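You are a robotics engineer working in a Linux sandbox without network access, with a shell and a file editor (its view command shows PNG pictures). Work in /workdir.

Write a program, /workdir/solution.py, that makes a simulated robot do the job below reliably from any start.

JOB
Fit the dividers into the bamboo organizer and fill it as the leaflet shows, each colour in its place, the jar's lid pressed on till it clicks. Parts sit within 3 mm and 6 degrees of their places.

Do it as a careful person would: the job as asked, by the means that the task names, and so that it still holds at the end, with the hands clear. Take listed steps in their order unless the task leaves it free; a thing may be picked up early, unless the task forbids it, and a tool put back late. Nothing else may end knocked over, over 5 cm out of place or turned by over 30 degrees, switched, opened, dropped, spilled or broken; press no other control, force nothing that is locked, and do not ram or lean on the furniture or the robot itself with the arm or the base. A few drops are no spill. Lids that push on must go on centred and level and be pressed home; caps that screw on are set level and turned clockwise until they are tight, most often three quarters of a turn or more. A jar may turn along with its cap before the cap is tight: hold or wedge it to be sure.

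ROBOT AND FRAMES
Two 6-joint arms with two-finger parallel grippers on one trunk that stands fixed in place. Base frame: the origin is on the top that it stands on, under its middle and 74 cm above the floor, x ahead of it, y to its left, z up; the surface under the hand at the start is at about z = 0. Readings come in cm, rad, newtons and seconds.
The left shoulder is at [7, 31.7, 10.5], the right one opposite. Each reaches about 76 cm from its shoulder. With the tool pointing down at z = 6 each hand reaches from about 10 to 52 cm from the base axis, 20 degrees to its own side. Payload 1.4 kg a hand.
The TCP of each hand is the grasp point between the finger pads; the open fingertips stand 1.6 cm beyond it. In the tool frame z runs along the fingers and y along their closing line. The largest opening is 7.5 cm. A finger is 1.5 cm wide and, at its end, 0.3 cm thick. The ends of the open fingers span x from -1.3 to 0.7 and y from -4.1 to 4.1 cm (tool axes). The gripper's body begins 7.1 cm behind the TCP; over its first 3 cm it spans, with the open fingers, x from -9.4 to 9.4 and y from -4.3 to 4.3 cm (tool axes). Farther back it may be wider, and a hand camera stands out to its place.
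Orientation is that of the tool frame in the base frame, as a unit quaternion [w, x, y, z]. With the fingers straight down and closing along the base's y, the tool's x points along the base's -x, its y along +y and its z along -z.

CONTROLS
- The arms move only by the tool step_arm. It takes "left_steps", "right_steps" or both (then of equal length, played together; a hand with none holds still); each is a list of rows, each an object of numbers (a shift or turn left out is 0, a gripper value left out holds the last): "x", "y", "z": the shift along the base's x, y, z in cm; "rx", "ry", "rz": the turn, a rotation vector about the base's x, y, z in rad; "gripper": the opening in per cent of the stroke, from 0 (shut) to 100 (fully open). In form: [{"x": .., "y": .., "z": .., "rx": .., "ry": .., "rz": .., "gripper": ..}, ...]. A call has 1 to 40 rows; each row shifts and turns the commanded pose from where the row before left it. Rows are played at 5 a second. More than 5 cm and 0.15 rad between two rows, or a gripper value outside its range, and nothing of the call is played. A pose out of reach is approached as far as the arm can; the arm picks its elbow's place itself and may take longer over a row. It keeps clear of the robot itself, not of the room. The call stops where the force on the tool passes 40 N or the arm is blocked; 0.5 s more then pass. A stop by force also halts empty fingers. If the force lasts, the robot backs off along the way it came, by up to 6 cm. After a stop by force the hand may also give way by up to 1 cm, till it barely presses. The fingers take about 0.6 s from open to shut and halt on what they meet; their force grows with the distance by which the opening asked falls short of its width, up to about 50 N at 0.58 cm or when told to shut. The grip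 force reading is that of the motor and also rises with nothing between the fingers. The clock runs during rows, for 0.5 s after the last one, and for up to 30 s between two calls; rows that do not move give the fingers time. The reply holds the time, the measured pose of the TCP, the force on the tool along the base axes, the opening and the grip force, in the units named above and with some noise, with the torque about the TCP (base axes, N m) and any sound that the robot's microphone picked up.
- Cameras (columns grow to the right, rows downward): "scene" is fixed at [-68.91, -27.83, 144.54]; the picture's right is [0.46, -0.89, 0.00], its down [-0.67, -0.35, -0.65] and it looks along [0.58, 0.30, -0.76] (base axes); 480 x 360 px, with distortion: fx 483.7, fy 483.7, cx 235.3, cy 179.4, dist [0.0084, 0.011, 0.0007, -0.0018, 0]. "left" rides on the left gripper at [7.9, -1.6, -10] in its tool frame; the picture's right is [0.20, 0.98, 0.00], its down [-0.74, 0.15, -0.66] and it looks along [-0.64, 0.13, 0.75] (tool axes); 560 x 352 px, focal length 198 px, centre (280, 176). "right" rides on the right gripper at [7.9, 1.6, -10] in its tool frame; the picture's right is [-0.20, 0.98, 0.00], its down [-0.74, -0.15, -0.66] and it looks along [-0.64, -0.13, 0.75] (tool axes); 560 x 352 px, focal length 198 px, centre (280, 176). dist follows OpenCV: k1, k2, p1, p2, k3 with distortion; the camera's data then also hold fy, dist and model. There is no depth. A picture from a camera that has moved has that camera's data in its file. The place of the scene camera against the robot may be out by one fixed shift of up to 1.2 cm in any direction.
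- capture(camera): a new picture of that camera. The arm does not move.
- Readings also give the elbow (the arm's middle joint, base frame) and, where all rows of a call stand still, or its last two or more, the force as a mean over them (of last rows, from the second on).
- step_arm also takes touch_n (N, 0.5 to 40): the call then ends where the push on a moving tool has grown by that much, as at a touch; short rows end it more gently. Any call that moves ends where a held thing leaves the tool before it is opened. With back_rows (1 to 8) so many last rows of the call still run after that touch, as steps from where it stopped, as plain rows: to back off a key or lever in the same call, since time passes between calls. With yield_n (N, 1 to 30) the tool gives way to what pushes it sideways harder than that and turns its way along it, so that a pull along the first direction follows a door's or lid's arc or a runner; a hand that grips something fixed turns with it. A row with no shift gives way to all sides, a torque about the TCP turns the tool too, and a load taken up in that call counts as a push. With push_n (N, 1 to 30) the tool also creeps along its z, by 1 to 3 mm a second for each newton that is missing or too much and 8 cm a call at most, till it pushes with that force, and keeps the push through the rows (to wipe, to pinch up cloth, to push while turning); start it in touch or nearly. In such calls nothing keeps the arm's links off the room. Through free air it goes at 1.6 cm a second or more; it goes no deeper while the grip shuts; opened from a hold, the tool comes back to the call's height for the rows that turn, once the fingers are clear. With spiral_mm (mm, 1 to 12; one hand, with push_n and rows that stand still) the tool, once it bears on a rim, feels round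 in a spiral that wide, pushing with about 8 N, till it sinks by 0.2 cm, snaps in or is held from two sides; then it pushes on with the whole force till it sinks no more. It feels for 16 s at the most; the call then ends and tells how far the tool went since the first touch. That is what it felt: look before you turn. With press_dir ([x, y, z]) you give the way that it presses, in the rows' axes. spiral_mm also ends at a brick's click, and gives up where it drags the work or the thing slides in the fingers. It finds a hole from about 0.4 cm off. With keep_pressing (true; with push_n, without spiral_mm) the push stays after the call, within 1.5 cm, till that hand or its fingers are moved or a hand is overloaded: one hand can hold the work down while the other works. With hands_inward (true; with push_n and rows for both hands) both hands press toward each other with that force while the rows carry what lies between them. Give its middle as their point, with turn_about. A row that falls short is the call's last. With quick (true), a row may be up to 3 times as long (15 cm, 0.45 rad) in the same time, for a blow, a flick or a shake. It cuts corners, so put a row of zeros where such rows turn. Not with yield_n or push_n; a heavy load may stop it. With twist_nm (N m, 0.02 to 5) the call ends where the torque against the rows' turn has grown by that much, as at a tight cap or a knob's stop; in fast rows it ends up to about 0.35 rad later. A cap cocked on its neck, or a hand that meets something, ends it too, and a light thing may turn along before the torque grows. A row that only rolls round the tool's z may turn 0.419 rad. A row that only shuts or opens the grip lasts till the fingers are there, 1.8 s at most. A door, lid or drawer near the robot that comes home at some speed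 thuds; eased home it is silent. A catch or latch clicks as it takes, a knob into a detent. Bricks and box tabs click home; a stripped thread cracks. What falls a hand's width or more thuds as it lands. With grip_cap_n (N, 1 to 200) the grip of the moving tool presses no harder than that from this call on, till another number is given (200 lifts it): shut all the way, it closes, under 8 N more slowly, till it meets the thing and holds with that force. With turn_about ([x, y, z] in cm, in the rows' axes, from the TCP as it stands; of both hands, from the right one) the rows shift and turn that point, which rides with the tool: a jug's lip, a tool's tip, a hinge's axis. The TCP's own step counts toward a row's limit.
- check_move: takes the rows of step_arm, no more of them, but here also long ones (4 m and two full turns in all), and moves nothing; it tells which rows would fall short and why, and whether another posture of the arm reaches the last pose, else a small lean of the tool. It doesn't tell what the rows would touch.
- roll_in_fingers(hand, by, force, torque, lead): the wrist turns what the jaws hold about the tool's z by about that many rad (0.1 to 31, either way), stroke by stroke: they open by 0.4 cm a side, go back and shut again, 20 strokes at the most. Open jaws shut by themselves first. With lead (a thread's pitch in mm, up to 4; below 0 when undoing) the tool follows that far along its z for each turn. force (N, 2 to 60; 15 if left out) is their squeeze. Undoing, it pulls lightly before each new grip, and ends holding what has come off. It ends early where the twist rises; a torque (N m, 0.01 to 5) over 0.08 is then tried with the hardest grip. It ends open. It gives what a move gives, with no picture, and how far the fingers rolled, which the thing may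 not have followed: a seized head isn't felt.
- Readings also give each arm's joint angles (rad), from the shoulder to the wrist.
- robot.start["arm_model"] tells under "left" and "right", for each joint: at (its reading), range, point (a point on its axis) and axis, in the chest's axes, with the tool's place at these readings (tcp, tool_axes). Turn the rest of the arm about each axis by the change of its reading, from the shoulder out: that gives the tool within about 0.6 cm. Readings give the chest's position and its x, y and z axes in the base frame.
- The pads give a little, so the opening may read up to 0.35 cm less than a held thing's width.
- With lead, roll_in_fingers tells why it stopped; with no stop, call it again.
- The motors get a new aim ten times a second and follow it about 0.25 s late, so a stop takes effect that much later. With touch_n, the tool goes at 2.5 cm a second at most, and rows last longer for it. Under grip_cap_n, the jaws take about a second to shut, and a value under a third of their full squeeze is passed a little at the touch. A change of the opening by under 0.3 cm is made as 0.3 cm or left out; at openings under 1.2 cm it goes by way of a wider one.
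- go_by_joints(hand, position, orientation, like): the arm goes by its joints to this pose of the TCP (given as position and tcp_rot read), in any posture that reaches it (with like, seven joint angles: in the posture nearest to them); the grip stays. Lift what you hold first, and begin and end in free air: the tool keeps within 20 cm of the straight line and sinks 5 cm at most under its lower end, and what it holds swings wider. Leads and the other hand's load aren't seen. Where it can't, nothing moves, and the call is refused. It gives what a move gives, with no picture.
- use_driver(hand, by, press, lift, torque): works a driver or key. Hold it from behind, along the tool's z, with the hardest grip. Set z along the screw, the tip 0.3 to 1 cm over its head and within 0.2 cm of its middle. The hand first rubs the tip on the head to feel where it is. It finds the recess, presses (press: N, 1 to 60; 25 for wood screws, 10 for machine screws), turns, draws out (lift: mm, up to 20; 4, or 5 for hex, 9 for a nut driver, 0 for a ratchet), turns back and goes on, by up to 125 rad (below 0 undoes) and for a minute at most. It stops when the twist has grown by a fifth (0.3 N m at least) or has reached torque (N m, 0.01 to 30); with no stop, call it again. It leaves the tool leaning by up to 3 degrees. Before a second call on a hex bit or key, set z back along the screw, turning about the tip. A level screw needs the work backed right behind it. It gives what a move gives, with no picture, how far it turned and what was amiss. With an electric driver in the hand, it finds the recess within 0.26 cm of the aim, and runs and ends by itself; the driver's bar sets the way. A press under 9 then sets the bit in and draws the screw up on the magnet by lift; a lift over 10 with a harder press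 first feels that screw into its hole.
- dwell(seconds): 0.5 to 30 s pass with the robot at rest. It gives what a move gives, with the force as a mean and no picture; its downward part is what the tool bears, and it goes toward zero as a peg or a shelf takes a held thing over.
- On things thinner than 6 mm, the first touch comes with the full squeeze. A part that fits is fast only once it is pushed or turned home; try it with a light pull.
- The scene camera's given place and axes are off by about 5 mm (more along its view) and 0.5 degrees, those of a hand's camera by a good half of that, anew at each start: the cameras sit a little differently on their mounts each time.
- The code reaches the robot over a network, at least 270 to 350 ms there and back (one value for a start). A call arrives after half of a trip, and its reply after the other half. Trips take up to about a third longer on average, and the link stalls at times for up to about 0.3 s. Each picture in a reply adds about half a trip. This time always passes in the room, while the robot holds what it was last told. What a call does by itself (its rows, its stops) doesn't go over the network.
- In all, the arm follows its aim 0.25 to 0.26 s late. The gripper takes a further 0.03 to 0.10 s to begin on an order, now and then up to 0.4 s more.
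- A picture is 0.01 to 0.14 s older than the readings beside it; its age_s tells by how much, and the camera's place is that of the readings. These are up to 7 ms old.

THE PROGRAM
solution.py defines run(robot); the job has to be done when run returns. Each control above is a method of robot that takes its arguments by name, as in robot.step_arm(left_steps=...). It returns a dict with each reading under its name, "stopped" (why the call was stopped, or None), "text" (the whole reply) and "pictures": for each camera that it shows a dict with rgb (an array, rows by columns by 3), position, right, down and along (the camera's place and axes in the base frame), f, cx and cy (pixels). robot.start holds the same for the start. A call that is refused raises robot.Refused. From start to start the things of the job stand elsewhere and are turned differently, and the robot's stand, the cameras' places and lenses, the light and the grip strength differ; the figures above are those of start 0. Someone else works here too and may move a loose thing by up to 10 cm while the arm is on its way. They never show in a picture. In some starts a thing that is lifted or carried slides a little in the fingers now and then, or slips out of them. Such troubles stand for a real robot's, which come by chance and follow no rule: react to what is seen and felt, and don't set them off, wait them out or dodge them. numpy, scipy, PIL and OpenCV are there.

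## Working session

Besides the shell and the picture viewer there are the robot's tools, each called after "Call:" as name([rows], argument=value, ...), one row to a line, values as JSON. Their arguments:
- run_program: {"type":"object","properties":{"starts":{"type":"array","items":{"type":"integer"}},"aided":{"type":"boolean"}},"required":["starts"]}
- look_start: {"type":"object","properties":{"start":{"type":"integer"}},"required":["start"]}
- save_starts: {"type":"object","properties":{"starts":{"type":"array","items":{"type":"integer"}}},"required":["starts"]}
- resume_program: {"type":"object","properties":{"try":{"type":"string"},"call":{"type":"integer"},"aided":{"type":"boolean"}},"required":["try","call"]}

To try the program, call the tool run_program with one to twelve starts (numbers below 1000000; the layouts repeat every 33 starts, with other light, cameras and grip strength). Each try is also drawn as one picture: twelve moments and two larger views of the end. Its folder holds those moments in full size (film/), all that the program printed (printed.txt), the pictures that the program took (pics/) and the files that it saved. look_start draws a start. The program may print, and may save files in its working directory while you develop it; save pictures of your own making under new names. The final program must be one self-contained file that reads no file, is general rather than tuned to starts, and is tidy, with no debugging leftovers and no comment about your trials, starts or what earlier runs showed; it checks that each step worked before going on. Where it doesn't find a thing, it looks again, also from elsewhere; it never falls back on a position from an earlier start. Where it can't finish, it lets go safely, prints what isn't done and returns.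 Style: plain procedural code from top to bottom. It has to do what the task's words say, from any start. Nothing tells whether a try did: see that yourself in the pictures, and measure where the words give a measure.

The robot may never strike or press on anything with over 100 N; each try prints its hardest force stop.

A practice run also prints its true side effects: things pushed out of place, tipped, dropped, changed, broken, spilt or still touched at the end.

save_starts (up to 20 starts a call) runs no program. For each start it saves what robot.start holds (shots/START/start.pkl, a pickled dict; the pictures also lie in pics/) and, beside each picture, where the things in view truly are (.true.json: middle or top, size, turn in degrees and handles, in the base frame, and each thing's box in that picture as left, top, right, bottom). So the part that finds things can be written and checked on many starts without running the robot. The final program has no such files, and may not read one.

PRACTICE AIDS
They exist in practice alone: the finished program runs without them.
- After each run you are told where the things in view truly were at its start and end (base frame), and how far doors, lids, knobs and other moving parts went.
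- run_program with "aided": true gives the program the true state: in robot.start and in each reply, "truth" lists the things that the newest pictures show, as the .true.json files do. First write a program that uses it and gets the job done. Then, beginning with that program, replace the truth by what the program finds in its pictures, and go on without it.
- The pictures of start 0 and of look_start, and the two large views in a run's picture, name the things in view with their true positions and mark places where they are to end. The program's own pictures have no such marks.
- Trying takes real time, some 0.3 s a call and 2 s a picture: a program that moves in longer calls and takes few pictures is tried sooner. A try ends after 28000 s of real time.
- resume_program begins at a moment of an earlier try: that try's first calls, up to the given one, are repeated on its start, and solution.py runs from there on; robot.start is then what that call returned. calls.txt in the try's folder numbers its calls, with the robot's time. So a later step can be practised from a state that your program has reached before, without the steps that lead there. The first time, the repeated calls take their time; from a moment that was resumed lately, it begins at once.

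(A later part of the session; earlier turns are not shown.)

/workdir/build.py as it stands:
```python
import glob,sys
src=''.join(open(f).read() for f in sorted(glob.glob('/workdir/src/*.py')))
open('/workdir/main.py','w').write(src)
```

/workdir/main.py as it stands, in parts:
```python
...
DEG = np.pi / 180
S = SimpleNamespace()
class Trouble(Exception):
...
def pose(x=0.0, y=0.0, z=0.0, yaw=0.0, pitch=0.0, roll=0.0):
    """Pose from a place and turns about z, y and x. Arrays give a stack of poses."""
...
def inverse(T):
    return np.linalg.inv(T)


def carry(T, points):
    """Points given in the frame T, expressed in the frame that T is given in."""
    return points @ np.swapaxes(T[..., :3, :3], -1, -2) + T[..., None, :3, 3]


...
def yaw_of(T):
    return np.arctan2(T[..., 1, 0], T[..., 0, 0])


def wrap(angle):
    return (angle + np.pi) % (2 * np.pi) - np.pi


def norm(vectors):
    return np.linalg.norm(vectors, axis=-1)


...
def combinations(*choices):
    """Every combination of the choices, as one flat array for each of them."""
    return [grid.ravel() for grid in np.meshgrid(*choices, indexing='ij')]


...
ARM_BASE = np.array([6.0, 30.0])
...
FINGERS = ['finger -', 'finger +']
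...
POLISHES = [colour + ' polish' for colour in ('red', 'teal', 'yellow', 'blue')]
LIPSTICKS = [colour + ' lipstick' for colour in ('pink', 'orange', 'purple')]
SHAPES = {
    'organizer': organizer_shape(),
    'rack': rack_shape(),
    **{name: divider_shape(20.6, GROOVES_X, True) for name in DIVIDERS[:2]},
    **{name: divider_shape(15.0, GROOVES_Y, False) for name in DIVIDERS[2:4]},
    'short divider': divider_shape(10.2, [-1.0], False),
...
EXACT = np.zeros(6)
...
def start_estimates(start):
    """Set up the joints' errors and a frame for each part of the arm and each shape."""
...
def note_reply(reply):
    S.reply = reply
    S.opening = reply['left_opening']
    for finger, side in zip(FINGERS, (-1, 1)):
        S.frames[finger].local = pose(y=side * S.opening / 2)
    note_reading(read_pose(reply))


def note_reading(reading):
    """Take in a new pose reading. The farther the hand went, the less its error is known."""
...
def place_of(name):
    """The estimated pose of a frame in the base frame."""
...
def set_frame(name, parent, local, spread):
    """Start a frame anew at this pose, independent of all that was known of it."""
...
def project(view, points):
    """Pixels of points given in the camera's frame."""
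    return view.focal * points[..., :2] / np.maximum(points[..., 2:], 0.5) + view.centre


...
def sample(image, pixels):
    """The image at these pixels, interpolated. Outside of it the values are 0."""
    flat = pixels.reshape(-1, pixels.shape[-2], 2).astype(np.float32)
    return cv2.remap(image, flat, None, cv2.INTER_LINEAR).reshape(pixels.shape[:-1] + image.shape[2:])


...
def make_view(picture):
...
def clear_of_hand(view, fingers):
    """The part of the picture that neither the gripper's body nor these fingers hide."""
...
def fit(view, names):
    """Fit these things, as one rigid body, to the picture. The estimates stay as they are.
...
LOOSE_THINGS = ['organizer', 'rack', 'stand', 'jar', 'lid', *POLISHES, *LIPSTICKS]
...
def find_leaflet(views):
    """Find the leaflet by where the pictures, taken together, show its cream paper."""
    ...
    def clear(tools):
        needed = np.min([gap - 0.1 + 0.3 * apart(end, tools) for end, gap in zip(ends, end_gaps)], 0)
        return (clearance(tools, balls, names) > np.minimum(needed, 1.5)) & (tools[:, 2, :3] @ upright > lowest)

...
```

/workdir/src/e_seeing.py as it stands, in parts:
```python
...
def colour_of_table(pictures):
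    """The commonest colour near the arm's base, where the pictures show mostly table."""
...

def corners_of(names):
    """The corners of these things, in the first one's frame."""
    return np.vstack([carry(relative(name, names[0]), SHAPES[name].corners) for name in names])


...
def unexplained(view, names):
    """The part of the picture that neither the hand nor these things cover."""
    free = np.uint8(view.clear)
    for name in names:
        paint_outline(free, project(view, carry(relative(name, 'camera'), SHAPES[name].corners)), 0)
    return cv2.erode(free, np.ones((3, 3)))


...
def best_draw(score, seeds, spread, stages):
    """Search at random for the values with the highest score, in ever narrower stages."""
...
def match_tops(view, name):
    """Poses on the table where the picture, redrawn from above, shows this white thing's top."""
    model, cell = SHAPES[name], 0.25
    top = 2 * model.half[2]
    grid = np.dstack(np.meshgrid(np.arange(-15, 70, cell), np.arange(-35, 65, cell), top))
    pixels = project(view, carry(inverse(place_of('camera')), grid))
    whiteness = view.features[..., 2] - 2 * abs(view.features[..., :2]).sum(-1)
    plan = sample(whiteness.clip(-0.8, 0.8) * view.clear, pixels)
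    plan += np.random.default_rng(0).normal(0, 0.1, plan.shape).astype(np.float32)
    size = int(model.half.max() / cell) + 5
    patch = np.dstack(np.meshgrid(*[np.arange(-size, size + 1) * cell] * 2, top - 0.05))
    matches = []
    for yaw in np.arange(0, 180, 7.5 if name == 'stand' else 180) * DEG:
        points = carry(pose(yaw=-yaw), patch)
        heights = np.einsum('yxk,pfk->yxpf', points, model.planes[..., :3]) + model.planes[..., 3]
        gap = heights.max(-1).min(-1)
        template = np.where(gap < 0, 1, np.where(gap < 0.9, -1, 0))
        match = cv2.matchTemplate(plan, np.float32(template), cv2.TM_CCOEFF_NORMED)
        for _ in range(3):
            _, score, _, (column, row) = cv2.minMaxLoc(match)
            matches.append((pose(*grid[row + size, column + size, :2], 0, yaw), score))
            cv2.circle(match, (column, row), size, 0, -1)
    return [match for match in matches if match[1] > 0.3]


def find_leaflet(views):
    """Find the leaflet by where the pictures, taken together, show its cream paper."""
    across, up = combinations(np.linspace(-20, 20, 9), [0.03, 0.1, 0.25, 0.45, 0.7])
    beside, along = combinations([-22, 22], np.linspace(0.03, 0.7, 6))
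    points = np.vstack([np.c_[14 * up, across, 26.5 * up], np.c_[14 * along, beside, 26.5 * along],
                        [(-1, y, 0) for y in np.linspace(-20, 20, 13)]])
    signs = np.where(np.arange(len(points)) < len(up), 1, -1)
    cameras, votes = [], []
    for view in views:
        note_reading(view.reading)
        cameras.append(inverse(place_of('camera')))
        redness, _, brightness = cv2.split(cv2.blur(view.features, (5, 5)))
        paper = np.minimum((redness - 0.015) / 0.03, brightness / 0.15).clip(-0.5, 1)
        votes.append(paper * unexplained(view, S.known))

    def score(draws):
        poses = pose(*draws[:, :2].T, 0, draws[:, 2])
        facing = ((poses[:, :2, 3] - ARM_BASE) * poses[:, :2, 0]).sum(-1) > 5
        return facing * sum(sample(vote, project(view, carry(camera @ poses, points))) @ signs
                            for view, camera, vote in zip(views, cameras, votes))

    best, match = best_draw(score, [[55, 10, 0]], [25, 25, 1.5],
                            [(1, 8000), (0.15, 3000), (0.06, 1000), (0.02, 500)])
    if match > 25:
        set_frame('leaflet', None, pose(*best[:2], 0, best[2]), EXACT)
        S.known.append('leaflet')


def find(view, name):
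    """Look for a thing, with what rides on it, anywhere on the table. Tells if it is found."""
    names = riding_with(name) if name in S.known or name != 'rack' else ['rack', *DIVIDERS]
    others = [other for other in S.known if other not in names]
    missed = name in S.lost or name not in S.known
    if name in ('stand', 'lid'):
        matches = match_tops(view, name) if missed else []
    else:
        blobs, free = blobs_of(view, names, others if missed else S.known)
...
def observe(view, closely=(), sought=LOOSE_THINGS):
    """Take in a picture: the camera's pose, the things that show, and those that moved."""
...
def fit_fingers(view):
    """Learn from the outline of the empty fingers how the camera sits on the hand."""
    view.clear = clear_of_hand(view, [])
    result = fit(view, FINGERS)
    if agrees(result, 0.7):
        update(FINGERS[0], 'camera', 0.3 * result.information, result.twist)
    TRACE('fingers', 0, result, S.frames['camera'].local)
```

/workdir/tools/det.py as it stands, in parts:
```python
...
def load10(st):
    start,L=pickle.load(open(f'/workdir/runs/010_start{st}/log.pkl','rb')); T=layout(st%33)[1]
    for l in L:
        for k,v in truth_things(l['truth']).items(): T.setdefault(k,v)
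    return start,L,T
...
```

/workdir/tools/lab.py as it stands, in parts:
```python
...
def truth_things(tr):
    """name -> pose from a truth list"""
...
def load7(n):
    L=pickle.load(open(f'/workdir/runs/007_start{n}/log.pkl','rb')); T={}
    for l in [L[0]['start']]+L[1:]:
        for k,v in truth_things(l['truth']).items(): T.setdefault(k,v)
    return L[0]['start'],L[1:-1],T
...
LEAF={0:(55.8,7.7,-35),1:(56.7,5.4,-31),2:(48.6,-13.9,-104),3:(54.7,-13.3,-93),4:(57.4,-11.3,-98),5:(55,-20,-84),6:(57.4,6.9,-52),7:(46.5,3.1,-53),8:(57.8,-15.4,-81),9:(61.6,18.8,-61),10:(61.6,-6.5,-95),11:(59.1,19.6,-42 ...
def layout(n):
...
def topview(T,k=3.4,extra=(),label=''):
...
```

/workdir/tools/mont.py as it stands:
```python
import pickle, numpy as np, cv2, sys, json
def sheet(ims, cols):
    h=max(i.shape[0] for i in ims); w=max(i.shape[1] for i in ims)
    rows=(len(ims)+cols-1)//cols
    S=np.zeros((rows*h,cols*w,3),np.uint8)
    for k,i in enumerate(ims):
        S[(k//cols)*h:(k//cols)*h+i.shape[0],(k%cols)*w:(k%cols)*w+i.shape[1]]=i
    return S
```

```bash
cd /workdir && export OMP_NUM_THREADS=1 OPENBLAS_NUM_THREADS=1 && python3 - <<'E'
import re
p='src/e_seeing.py'; s=open(p).read()
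s=s.replace("""    for view in views:
        note_reading(view.reading)
        cameras""","""    for view in views:
        recall(view)
        cameras""")
s=s.replace("""            note_reading(view.reading)
            result = fit(view, ['organizer'])""","""            recall(view)
            result = fit(view, ['organizer'])""")
s=s.replace("""    note_reading(view.reading)
    view.clear, view.seen = clear_of_hand(view, FINGERS), set()
""","""    recall(view)
    view.seen = set()
""")
s=s.replace('''def corners_of(names):''','''def recall(view):
    """Put the estimated hand where it was when the picture was taken."""
    note_reading(view.reading)
    view.clear = clear_of_hand(view, FINGERS)


def corners_of(names):''')
open(p,'w').write(s)
E
python3 build.py && cd tools && time python3 det.py 3 7 10 12 14 17 22 23 29 32 2>&1 | cut -c1-260
cat > stc.py <<'E'
from det import *
ims=[]
for st in (3,7,10,12,14,17,22,23,29,32):
    start,L,T=load10(st); start_estimates(start); S.held=None
    S.table_colour=colour_of_table([l['pic'] for l in L])
    c=[]
    for l in L:
        note_reply(l['r']); v=make_view(l['pic']); recall(v)
        for n in ('stand','lid'):
            if n not in T: continue
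            q=carry(inverse(place_of('camera'))@T[n],SHAPES[n].middle)[0]; p=project(v,q)
            if 45<p[0]<515 and 45<p[1]<300 and v.clear[int(p[1]),int(p[0])]>0 and q[2]>3: c.append((n,q[2],cv2.getRectSubPix(v.rgb[...,::-1].astype(np.uint8),(130,130),tuple(map(float,p)))))
    for n,k in (('stand',4),('lid',2)):
        cc=sorted([x for x in c if x[0]==n],key=lambda x:x[1])[:k]
        ims+=[x[2] for x in cc]+[np.zeros((130,130,3),np.uint8)]*(k-len(cc))
cv2.imwrite('/workdir/v/a.png',sheet(ims,12))
E
python3 stc.py
```

```text
flip [382.31 566.15]0.4s 0:red,tea,yel,blu,pin,ora,pur 1: 2: 3: 4:jar,lid 5: 6: 7:sta 8:
3  rack:MISSING leaflet:[25.6 -4.6],-19 
flip [1061.07 1264.82]0.6s 0:rac,jar,lid,tea,pin,pur 1: 2: 3: 4:blu 5:red,yel,ora 6: 7: 8:
7  stand:MISSING leaflet:[0.5 0.6],-1 
flip [190.53 236.68]0.3s 0:sta,jar,red,tea,yel,blu,pin,pur 1:ora 2: 3: 4:lid 5: 6: 7: 8:
10  rack:MISSING leaflet:[-16.5  -6.7],118 
flip [1165.79  842.91]0.6s 0:sta,lid,tea,pin,ora,pur 1:rac 2: 3: 4:jar 5:blu 6: 7:red,yel 8:
12  leaflet:[0.3 0.9],-1 
flip [180.39 353.98]0.4s 0:lid,red,tea,yel,ora,pur 1:pin 2: 3:rac 4: 5:jar,blu 6: 7: 8:sta
14  rack:[-6.1 -1.1],177 leaflet:[-0.3 -1.1],3 
flip [1284.66  991.91]0.5s 0:sta,lid,pin,ora,pur 1: 2:rac 3: 4:jar 5:yel 6:blu 7:red,tea 8:
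17  leaflet:[-2.4 -1. ],1 
flip [342.93 238.96]0.3s 0:sta,red,tea,ora,pur 1: 2:rac,pin 3: 4:jar,lid 5:yel 6: 7:blu 8:
22  organize:[-0.1  0.5],-179 leaflet:[0.3 0.6],-2 
flip [1192.69  971.3 ]0.5s 0:sta,lid,tea,pin,ora 1: 2:rac 3: 4:jar 5:blu,pur 6: 7:red 8:yel
23  leaflet:[-1.1  2.5],0 
flip [ 981.22 1132.85]0.6s 0:rac,sta,jar,lid,red,pin,ora,pur 1: 2: 3: 4: 5:blu 6:tea,yel 7: 8:
29  leaflet:[0.3 0.9],-2 
flip [1297.   1017.67]0.6s 0:rac,sta,lid,red,pin,ora 1: 2: 3: 4:jar 5:pur 6:yel,blu 7:tea 8:
32  leaflet:[-0.8 -0. ],0 
real	0m51.169s
user	0m50.937s
sys	0m0.568s
```

View /workdir/v/a.png

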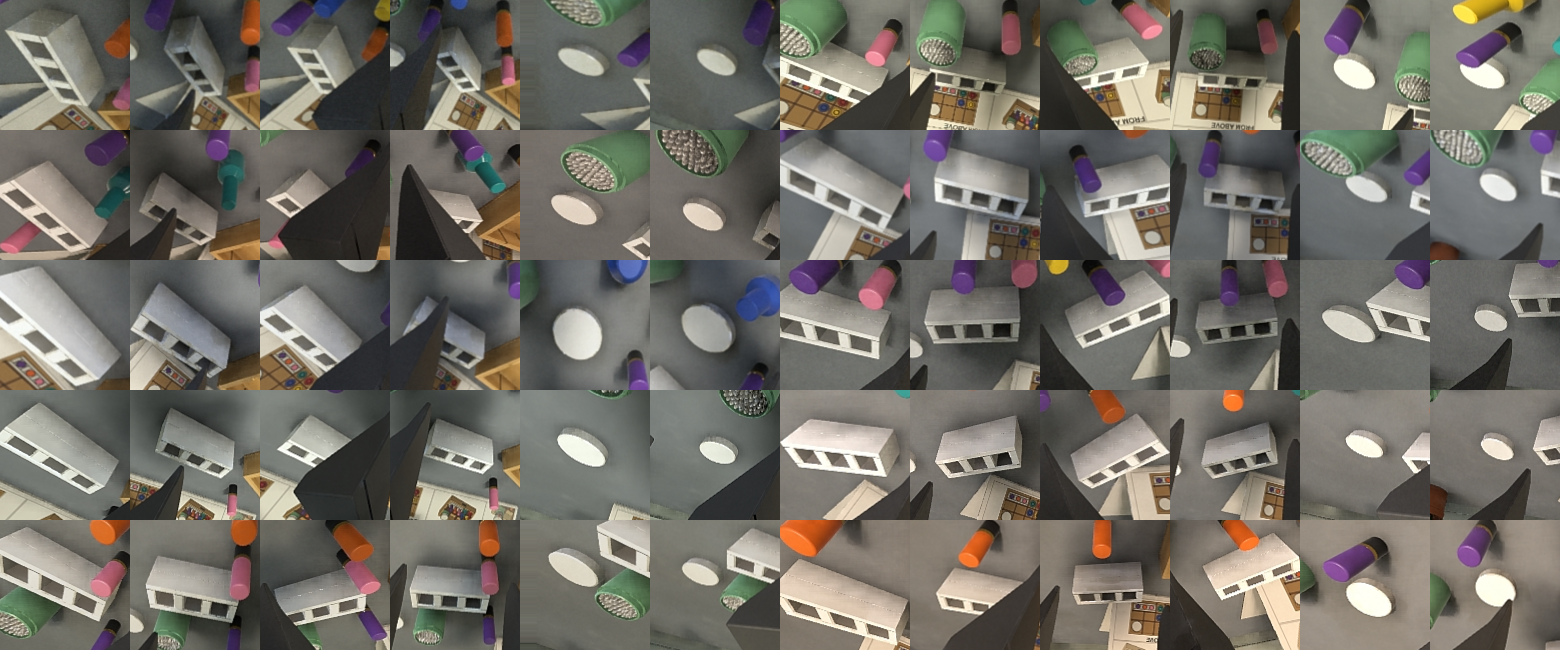

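```bash
cd /workdir && export OMP_NUM_THREADS=1 OPENBLAS_NUM_THREADS=1 && python3 - <<'E'
p='src/e_seeing.py'; s=open(p).read()
old=s[s.index("        template = np.where(gap < 0, 1,"):s.index("        for _ in range(3):\n            _, score")]
new="""        counts = (abs(points[..., :2]) < model.half[:2]).all(-1) if name == 'stand' else gap < 0.9
        match = cv2.matchTemplate(plan, np.float32(gap < 0), cv2.TM_CCOEFF_NORMED, mask=np.uint8(counts))
"""
s=s.replace(old,new).replace("match[1] > 0.3]","match[1] > 0.45]").replace("normal(0, 0.1, plan.shape)","normal(0, 0.05, plan.shape)")
open(p,'w').write(s)
E
python3 -c "import cv2;print(cv2.__version__)"; python3 build.py && cd tools && cat > stm.py <<'E'
from det import *
for st in (3,7,10,12,14,17,22,23,29,32):
    start,L,T=load10(st); start_estimates(start); S.held=None
    S.table_colour=colour_of_table([l['pic'] for l in L]); L=[L[k] for k in (5,6,1,0,2,4,3,7,8)]
    note_reply(L[0]['r']); V=[make_view(l['pic']) for l in L]
    for v in V[:3]: fit_fingers(v)
    for v in V[:5]: observe(v,sought=['organizer',*POLISHES,*LIPSTICKS,'jar'])
    for n in ('stand','lid'):
        msg=''
        for v in V:
            recall(v); t0=time.time(); m=sorted(match_tops(v,n),key=lambda m:-m[1]); dt=time.time()-t0
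            good=[(k,s) for k,(P,s) in enumerate(m) if norm(P[:2,3]-T[n][:2,3])<2 and (n=='lid' or abs(np.sin(yaw_of(P)-yaw_of(T[n])))<0.25)]
            bad=[s for k,(P,s) in enumerate(m) if norm(P[:2,3]-T[n][:2,3])>2]
            msg+=' %2d/%2d'%(100*good[0][1] if good else 0,100*bad[0] if bad else 0)
        print(st,n,msg,'%.2f'%dt)
E
python3 stm.py
```

```text
4.12.0
3 stand  85/52  0/48  0/45  0/ 0 79/54 74/53 68/49 74/54 65/54 0.57
3 lid   0/54  0/57  0/52  0/47 89/66 82/60 88/64 90/76 89/51 0.03
7 stand  69/47  0/49 67/57  0/49 68/65 69/52 69/61  0/58  0/50 0.58
7 lid  72/77  0/48  0/50  0/49 88/66  0/53 55/54 61/60 46/47 0.03
10 stand  87/58  0/46 54/54  0/ 0 70/56 77/52  0/55 46/48  0/53 0.59
10 lid   0/59  0/58  0/52  0/ 0 90/70  0/53 90/61 92/75  0/61 0.03
12 stand  83/64  0/49 48/54  0/49 78/65 81/61 81/59  0/49  0/59 0.61
12 lid  74/56  0/52  0/55  0/49 91/75  0/59  0/63 85/71 66/60 0.03
14 stand  79/50  0/ 0  0/49  0/ 0 78/64 54/53  0/53 79/62 80/51 0.58
14 lid  49/54  0/61  0/49  0/49  0/53 86/59 91/67 92/54 85/52 0.03
17 stand  90/53  0/47 56/52  0/50 84/62 85/57 86/49  0/48  0/49 0.59
17 lid  91/53  0/49  0/49  0/52 93/64 66/73  0/60 90/61 91/54 0.03
22 stand  85/54  0/ 0 50/56  0/49 79/66 77/56 74/63 54/53 48/62 0.60
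22 lid   0/51  0/46  0/52  0/47 94/51 92/51 91/52 53/73 85/56 0.03
23 stand  84/57  0/50 59/53  0/48 87/53 89/57 88/54  0/52  0/52 0.59
23 lid  88/53  0/49  0/49  0/49 89/69  0/76  0/54 88/55 90/79 0.03
29 stand  87/60  0/48  0/60  0/48 82/60 87/63 78/62 61/55 46/59 0.64
29 lid  86/78  0/47  0/51  0/50 91/60  0/75  0/50 89/50  0/53 0.03
32 stand  64/56  0/52 87/60  0/56 79/62 81/60 84/61  0/46  0/54 0.63
32 lid  90/50  0/47  0/51  0/54 90/63 84/71 89/52 86/48 77/59 0.03
```

```bash
cd /workdir && export OMP_NUM_THREADS=1 OPENBLAS_NUM_THREADS=1 && sed -i 's/match\[1\] > 0.45\]/match[1] > 0.62]/; s/np.arange(0, 180, 7.5 if/np.arange(0, 180, 10 if/' src/e_seeing.py && python3 build.py && cd tools && cat > lf.py <<'E'
from det import *
ims=[]
for st in (3,10,14,22):
    start,L,T=load10(st)
    sc=start['pictures']['scene']['rgb'][...,::-1]
    ims+=[cv2.resize(sc,(470,352))]+[L[k]['pic']['rgb'][:,45:515,::-1] for k in (1,2)]
cv2.imwrite('/workdir/v/a.png',sheet(ims,3))
E
python3 lf.py
```

```text
(no output)
```

View /workdir/v/a.png

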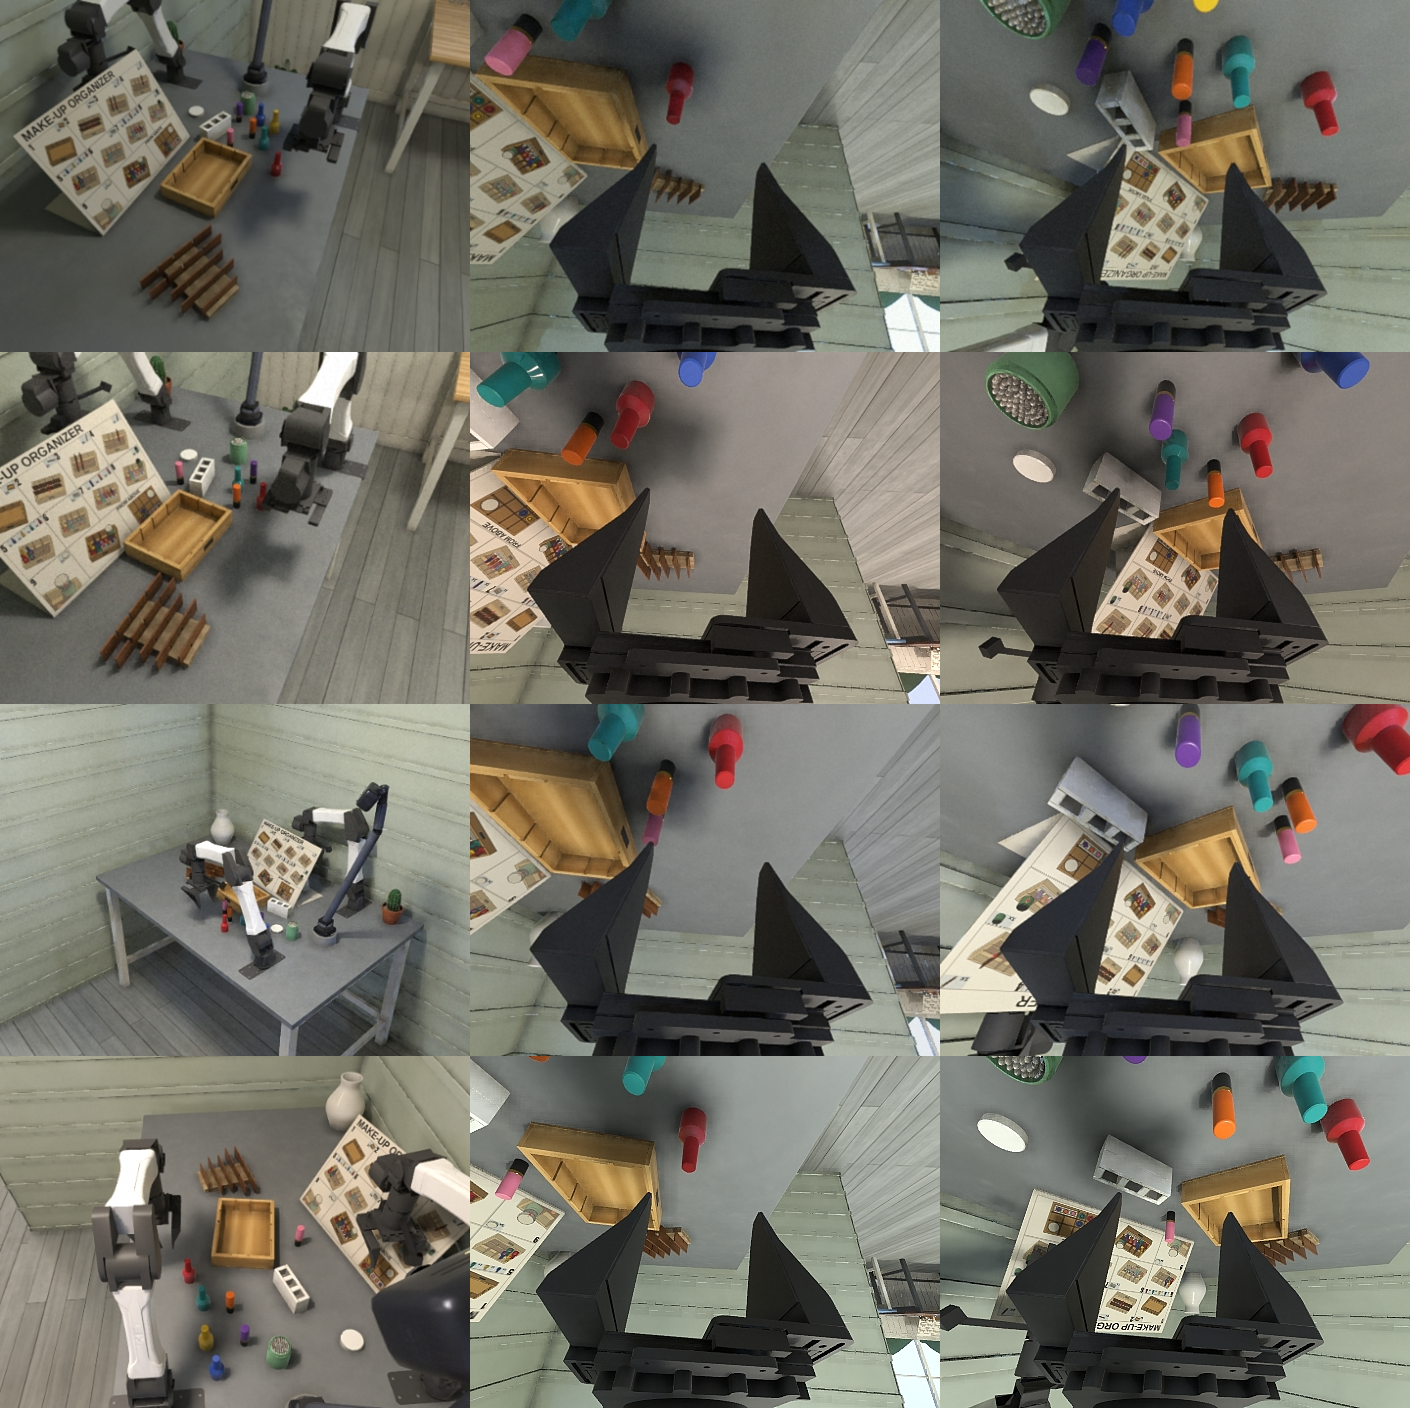

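```bash
cd /workdir/tools && export OMP_NUM_THREADS=1 OPENBLAS_NUM_THREADS=1 && cat > lf.py <<'E'
from det import *
ob=M.best_draw; ims=[]
for st in (3,7,10,12,14,17,22,23,29,32):
    start,L,T=load10(st); start_estimates(start); S.held=None
    L=[L[k] for k in (5,6,1,0,2,4,3,7,8)]
    S.table_colour=colour_of_table([l['pic'] for l in L])
    note_reply(L[0]['r']); V=[make_view(l['pic']) for l in L]
    for v in V[:3]: fit_fingers(v)
    for v in V[:5]: observe(v,sought=['organizer'])
    def bd(score,*a):
        r=ob(score,*a); t=LEAF[st]; r2=ob(score,[[t[0],t[1],t[2]*DEG]],[25,25,1.5],[(0.06,1000),(0.02,500)]); print(st,r[0]*[1,1,1/DEG],'%.0f'%r[1],'true',t,r2[0]*[1,1,1/DEG],'%.0f'%r2[1]); return r
    M.best_draw=bd; find_leaflet(V[:7]); M.best_draw=ob
    if st in(3,10):
        for v in V[:7:2]:
            redness, _, brightness = cv2.split(cv2.blur(v.features, (5, 5)))
            paper = np.minimum((redness - 0.015) / 0.03, brightness / 0.15).clip(-0.5, 1)*v.clear
            ims.append(cv2.resize(np.dstack([(paper+.5)*170]*3).astype(np.uint8),None,fx=.6,fy=.6))
cv2.imwrite('/workdir/v/a.png',sheet(ims,4))
E
python3 lf.py
```

```text
3 [  80.3   -17.91 -112.27] 70 true (54.7, -13.3, -93) [ 55.1  -10.81 -92.29] 68
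7 [ 46.99   3.72 -54.35] 82 true (46.5, 3.1, -53) [ 46.66   3.78 -53.47] 85
10 [ 45.11 -13.2   23.12] 49 true (61.6, -6.5, -95) [ 60.24  -9.73 -86.58] 41
12 [ 47.15  13.46 -41.41] 142 true (46.8, 12.6, -40) [ 47.15  13.6  -42.02] 143
14 [ 44.38 -11.33 -94.08] 53 true (44.7, -10.2, -97) [ 44.81 -10.73 -96.7 ] 63
17 [ 60.62  17.77 -51.31] 140 true (63, 18.8, -52) [ 60.18  17.73 -51.84] 147
22 [ 45.28 -18.36 -71.29] 82 true (45, -19, -69) [ 44.29 -18.53 -69.16] 83
23 [ 55.43  10.41 -58.98] 121 true (56.5, 7.9, -59) [ 55.95  10.69 -58.72] 120
29 [ 58.51  20.03 -36.34] 134 true (58.2, 19.1, -34) [ 58.45  19.95 -36.24] 134
32 [ 57.92  12.47 -48.83] 133 true (58.7, 12.5, -49) [ 57.98  12.48 -48.89] 133
```

View /workdir/v/a.png

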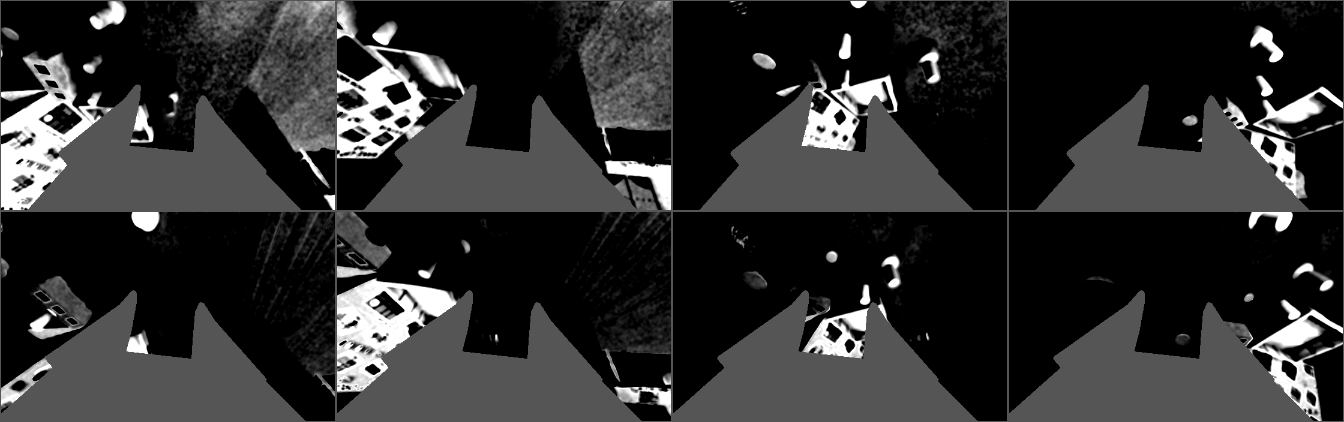

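```bash
cd /workdir && export OMP_NUM_THREADS=1 OPENBLAS_NUM_THREADS=1 && python3 - <<'E'
p='src/e_seeing.py'; s=open(p).read()
old=s[s.index("def find_leaflet"):s.index("def find(view")]
new='''def find_leaflet(views):
    """Find the leaflet as the sheet that covers most of the cream paper in the pictures."""
    across, up = combinations(np.linspace(-20, 20, 16), np.linspace(0.04, 0.96, 11))
    points = np.c_[14 * up, across, 26.5 * up]
    cameras, votes = [], []
    for view in views:
        recall(view)
        cameras.append(inverse(place_of('camera')))
        redness, _, brightness = cv2.split(view.features)
        paper = np.minimum((redness - 0.015) / 0.03, brightness / 0.15).clip(-0.7, 1)
        paper = cv2.morphologyEx(paper, cv2.MORPH_CLOSE, np.ones((9, 9)))
        votes.append(cv2.blur(paper * unexplained(view, S.known), (9, 9)))

    def score(draws):
        total = 0
        for view, camera, vote in zip(views, cameras, votes):
            poses = camera @ pose(*draws[:, :2].T, 0, draws[:, 2])
            seen = carry(poses, points)
            facing = (poses[:, :3, 3] * (poses[:, :3, :3] @ [0.88, 0, -0.47])).sum(-1).clip(0)
            total += facing * (sample(vote, project(view, seen)) / seen[..., 2].clip(22) ** 3).sum(1)
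        return total

    best, match = best_draw(score, [[55, 10, 0]], [25, 25, 1.5],
                            [(1, 4000), (0.15, 2000), (0.06, 800), (0.02, 400)])
    if match > 0.02:
        set_frame('leaflet', None, pose(*best[:2], 0, best[2]), EXACT)
        S.known.append('leaflet')


'''
open(p,'w').write(s.replace(old,new))
E
python3 build.py; cd tools; sed -i "s/'%.0f'%r\[1\]/'%.3f'%r[1]/; s/'%.0f'%r2\[1\]/'%.3f'%r2[1]/" lf.py; time python3 lf.py
```

```text
3 [ 50.3   -5.53 -95.01] 0.135 true (54.7, -13.3, -93) [ 55.23  -9.54 -94.3 ] 0.134
7 [ 46.91   3.62 -54.41] 0.263 true (46.5, 3.1, -53) [ 46.58   3.76 -55.23] 0.263
10 [  58.93   -2.95 -101.65] 0.082 true (61.6, -6.5, -95) [  58.95   -3.37 -102.85] 0.082
12 [ 46.69  14.01 -42.31] 0.476 true (46.8, 12.6, -40) [ 46.53  13.6  -41.55] 0.478
14 [ 44.37 -10.14 -96.67] 0.128 true (44.7, -10.2, -97) [ 44.26 -10.08 -97.2 ] 0.128
17 [ 59.34  17.36 -51.38] 0.277 true (63, 18.8, -52) [ 59.57  17.21 -51.29] 0.275
22 [ 44.44 -18.86 -68.74] 0.120 true (45, -19, -69) [ 44.38 -18.89 -68.44] 0.120
23 [ 55.73  10.58 -58.78] 0.268 true (56.5, 7.9, -59) [ 55.35  10.6  -59.57] 0.271
29 [ 58.44  20.03 -36.12] 0.287 true (58.2, 19.1, -34) [ 58.34  19.96 -36.59] 0.287
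32 [ 57.72  11.98 -49.22] 0.277 true (58.7, 12.5, -49) [ 57.6   12.19 -48.93] 0.279
real	0m14.792s
user	0m14.347s
sys	0m0.393s
```

```bash
cd /workdir/tools && export OMP_NUM_THREADS=1 OPENBLAS_NUM_THREADS=1 && cat > lay.py <<'E'
from lab import *
import os
ims=[]; ALL={}
for n in range(33):
    st,T=layout(n)
    for p in (f'/workdir/runs/010_start{n}/log.pkl',):
        if os.path.exists(p):
            for l in pickle.load(open(p,'rb'))[1]:
                for k,v in truth_things(l['truth']).items(): T.setdefault(k,v)
    if os.path.exists(f'/workdir/runs/007_start{n}/log.pkl'):
        for k,v in load7(n)[2].items(): T.setdefault(k,v)
    ALL[n]=T; s=f'{n:2d}'
    for k in ('organizer','rack','stand'):
        if k not in T: s+=f' {k} ?'; continue
        o=T[k][:2,3]-ARM_BASE; az=np.arctan2(o[1],o[0]); h=wrap(yaw_of(T[k])+np.pi-az)
        if k=='stand': h=wrap(2*h)/2
        s+=' | %s r%3.0f az%4.0f h%4.0f'%(k[:3],norm(o),az/DEG,h/DEG)
    print(s,[k for k in LOOSE_THINGS if k not in T] or '')
    ims.append(topview(T,2.2,label=str(n)))
pickle.dump(ALL,open('/workdir/tools/layouts.pkl','wb'))
cv2.imwrite('/workdir/v/a.png',sheet(ims,7))
E
python3 lay.py
```

```text
 0 | org r 32 az -11 h  51 | rac r 46 az  21 h  43 | sta r 43 az -49 h -81 
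 1 | org r 38 az -16 h  57 | rac r 54 az  10 h  28 | sta r 36 az -47 h -80 
 2 | org r 49 az -28 h  37 | rac r 69 az -15 h  38 | sta r 42 az -58 h  68 
 3 | org r 50 az -31 h  26 | rac r 73 az -12 h -10 | sta r 40 az -54 h  34 
 4 | org r 45 az -28 h  21 | rac r 73 az -20 h  15 | sta r 33 az -53 h  57 
 5 | org r 50 az -30 h  16 | rac r 75 az -19 h  -5 | sta r 41 az -57 h  30 
 6 | org r 39 az -13 h  53 | rac r 56 az  11 h  23 | sta r 34 az -49 h  89 
 7 | org r 32 az  -9 h  45 | rac r 52 az  20 h  20 | sta r 40 az -46 h  88 
 8 | org r 51 az -30 h  46 | rac r 76 az -23 h  17 | sta r 45 az -57 h  42 
 9 | org r 34 az -10 h  51 | rac r 50 az  12 h  54 | sta r 35 az -47 h  73 
10 | org r 53 az -30 h  24 | rac r 72 az -13 h  13 | sta r 40 az -51 h  59 
11 | org r 35 az -12 h  42 | rac r 50 az  22 h  -4 | sta r 37 az -49 h  87 
12 | org r 33 az  -5 h  47 | rac r 56 az  17 h  25 | sta r 35 az -48 h -89 
13 | org r 32 az  -9 h  44 | rac r 59 az   4 h  75 | sta r 35 az -48 h -82 
14 | org r 48 az -33 h  28 | rac r 74 az -21 h  37 | sta r 36 az -57 h  65 
15 | org r 32 az  -4 h  43 | rac r 53 az  14 h  64 | sta r 38 az -45 h  88 
16 | org r 51 az -28 h  24 | rac r 73 az -18 h  28 | sta r 40 az -53 h  48 
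17 | org r 35 az -10 h  70 | rac r 57 az  16 h  22 | sta r 34 az -47 h -73 
18 | org r 35 az -15 h  61 | rac r 49 az  26 h  33 | sta r 41 az -45 h -88 
19 | org r 53 az -33 h  35 | rac r 75 az -15 h -14 | sta r 42 az -52 h  53 
20 | org r 39 az -15 h  57 | rac r 56 az  15 h  38 | sta r 37 az -45 h  74 
21 | org r 33 az  -5 h  53 | rac r 54 az  21 h   2 | sta r 43 az -45 h -51 
22 | org r 51 az -27 h  18 | rac r 73 az -15 h  29 | sta r 41 az -52 h  72 
23 | org r 32 az  -8 h  38 | rac r 51 az  19 h   3 | sta r 36 az -47 h -57 
24 | org r 36 az -12 h  75 | rac r 54 az  12 h  33 | sta r 35 az -49 h  84 
25 | org r 36 az -13 h  41 | rac r 51 az  25 h  27 | sta r 37 az -49 h -78 
26 | org r 33 az  -5 h  49 | rac r 55 az  17 h  28 | sta r 35 az -47 h  78 
27 | org r 36 az  -9 h  48 | rac r 57 az  17 h  51 | sta r 33 az -43 h -83 
28 | org r 33 az -12 h  57 | rac r 54 az   9 h  32 | sta r 39 az -46 h  77 
29 | org r 32 az -10 h  63 | rac r 48 az  19 h  49 | sta r 34 az -49 h -79 
30 | org r 31 az  -9 h  56 | rac r 52 az  14 h  12 | sta r 38 az -42 h  82 
31 | org r 36 az -10 h  55 | rac r 55 az  13 h  28 | sta r 37 az -44 h  84 
32 | org r 34 az -12 h  63 | rac r 55 az  10 h  67 | sta r 42 az -43 h -81 
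```

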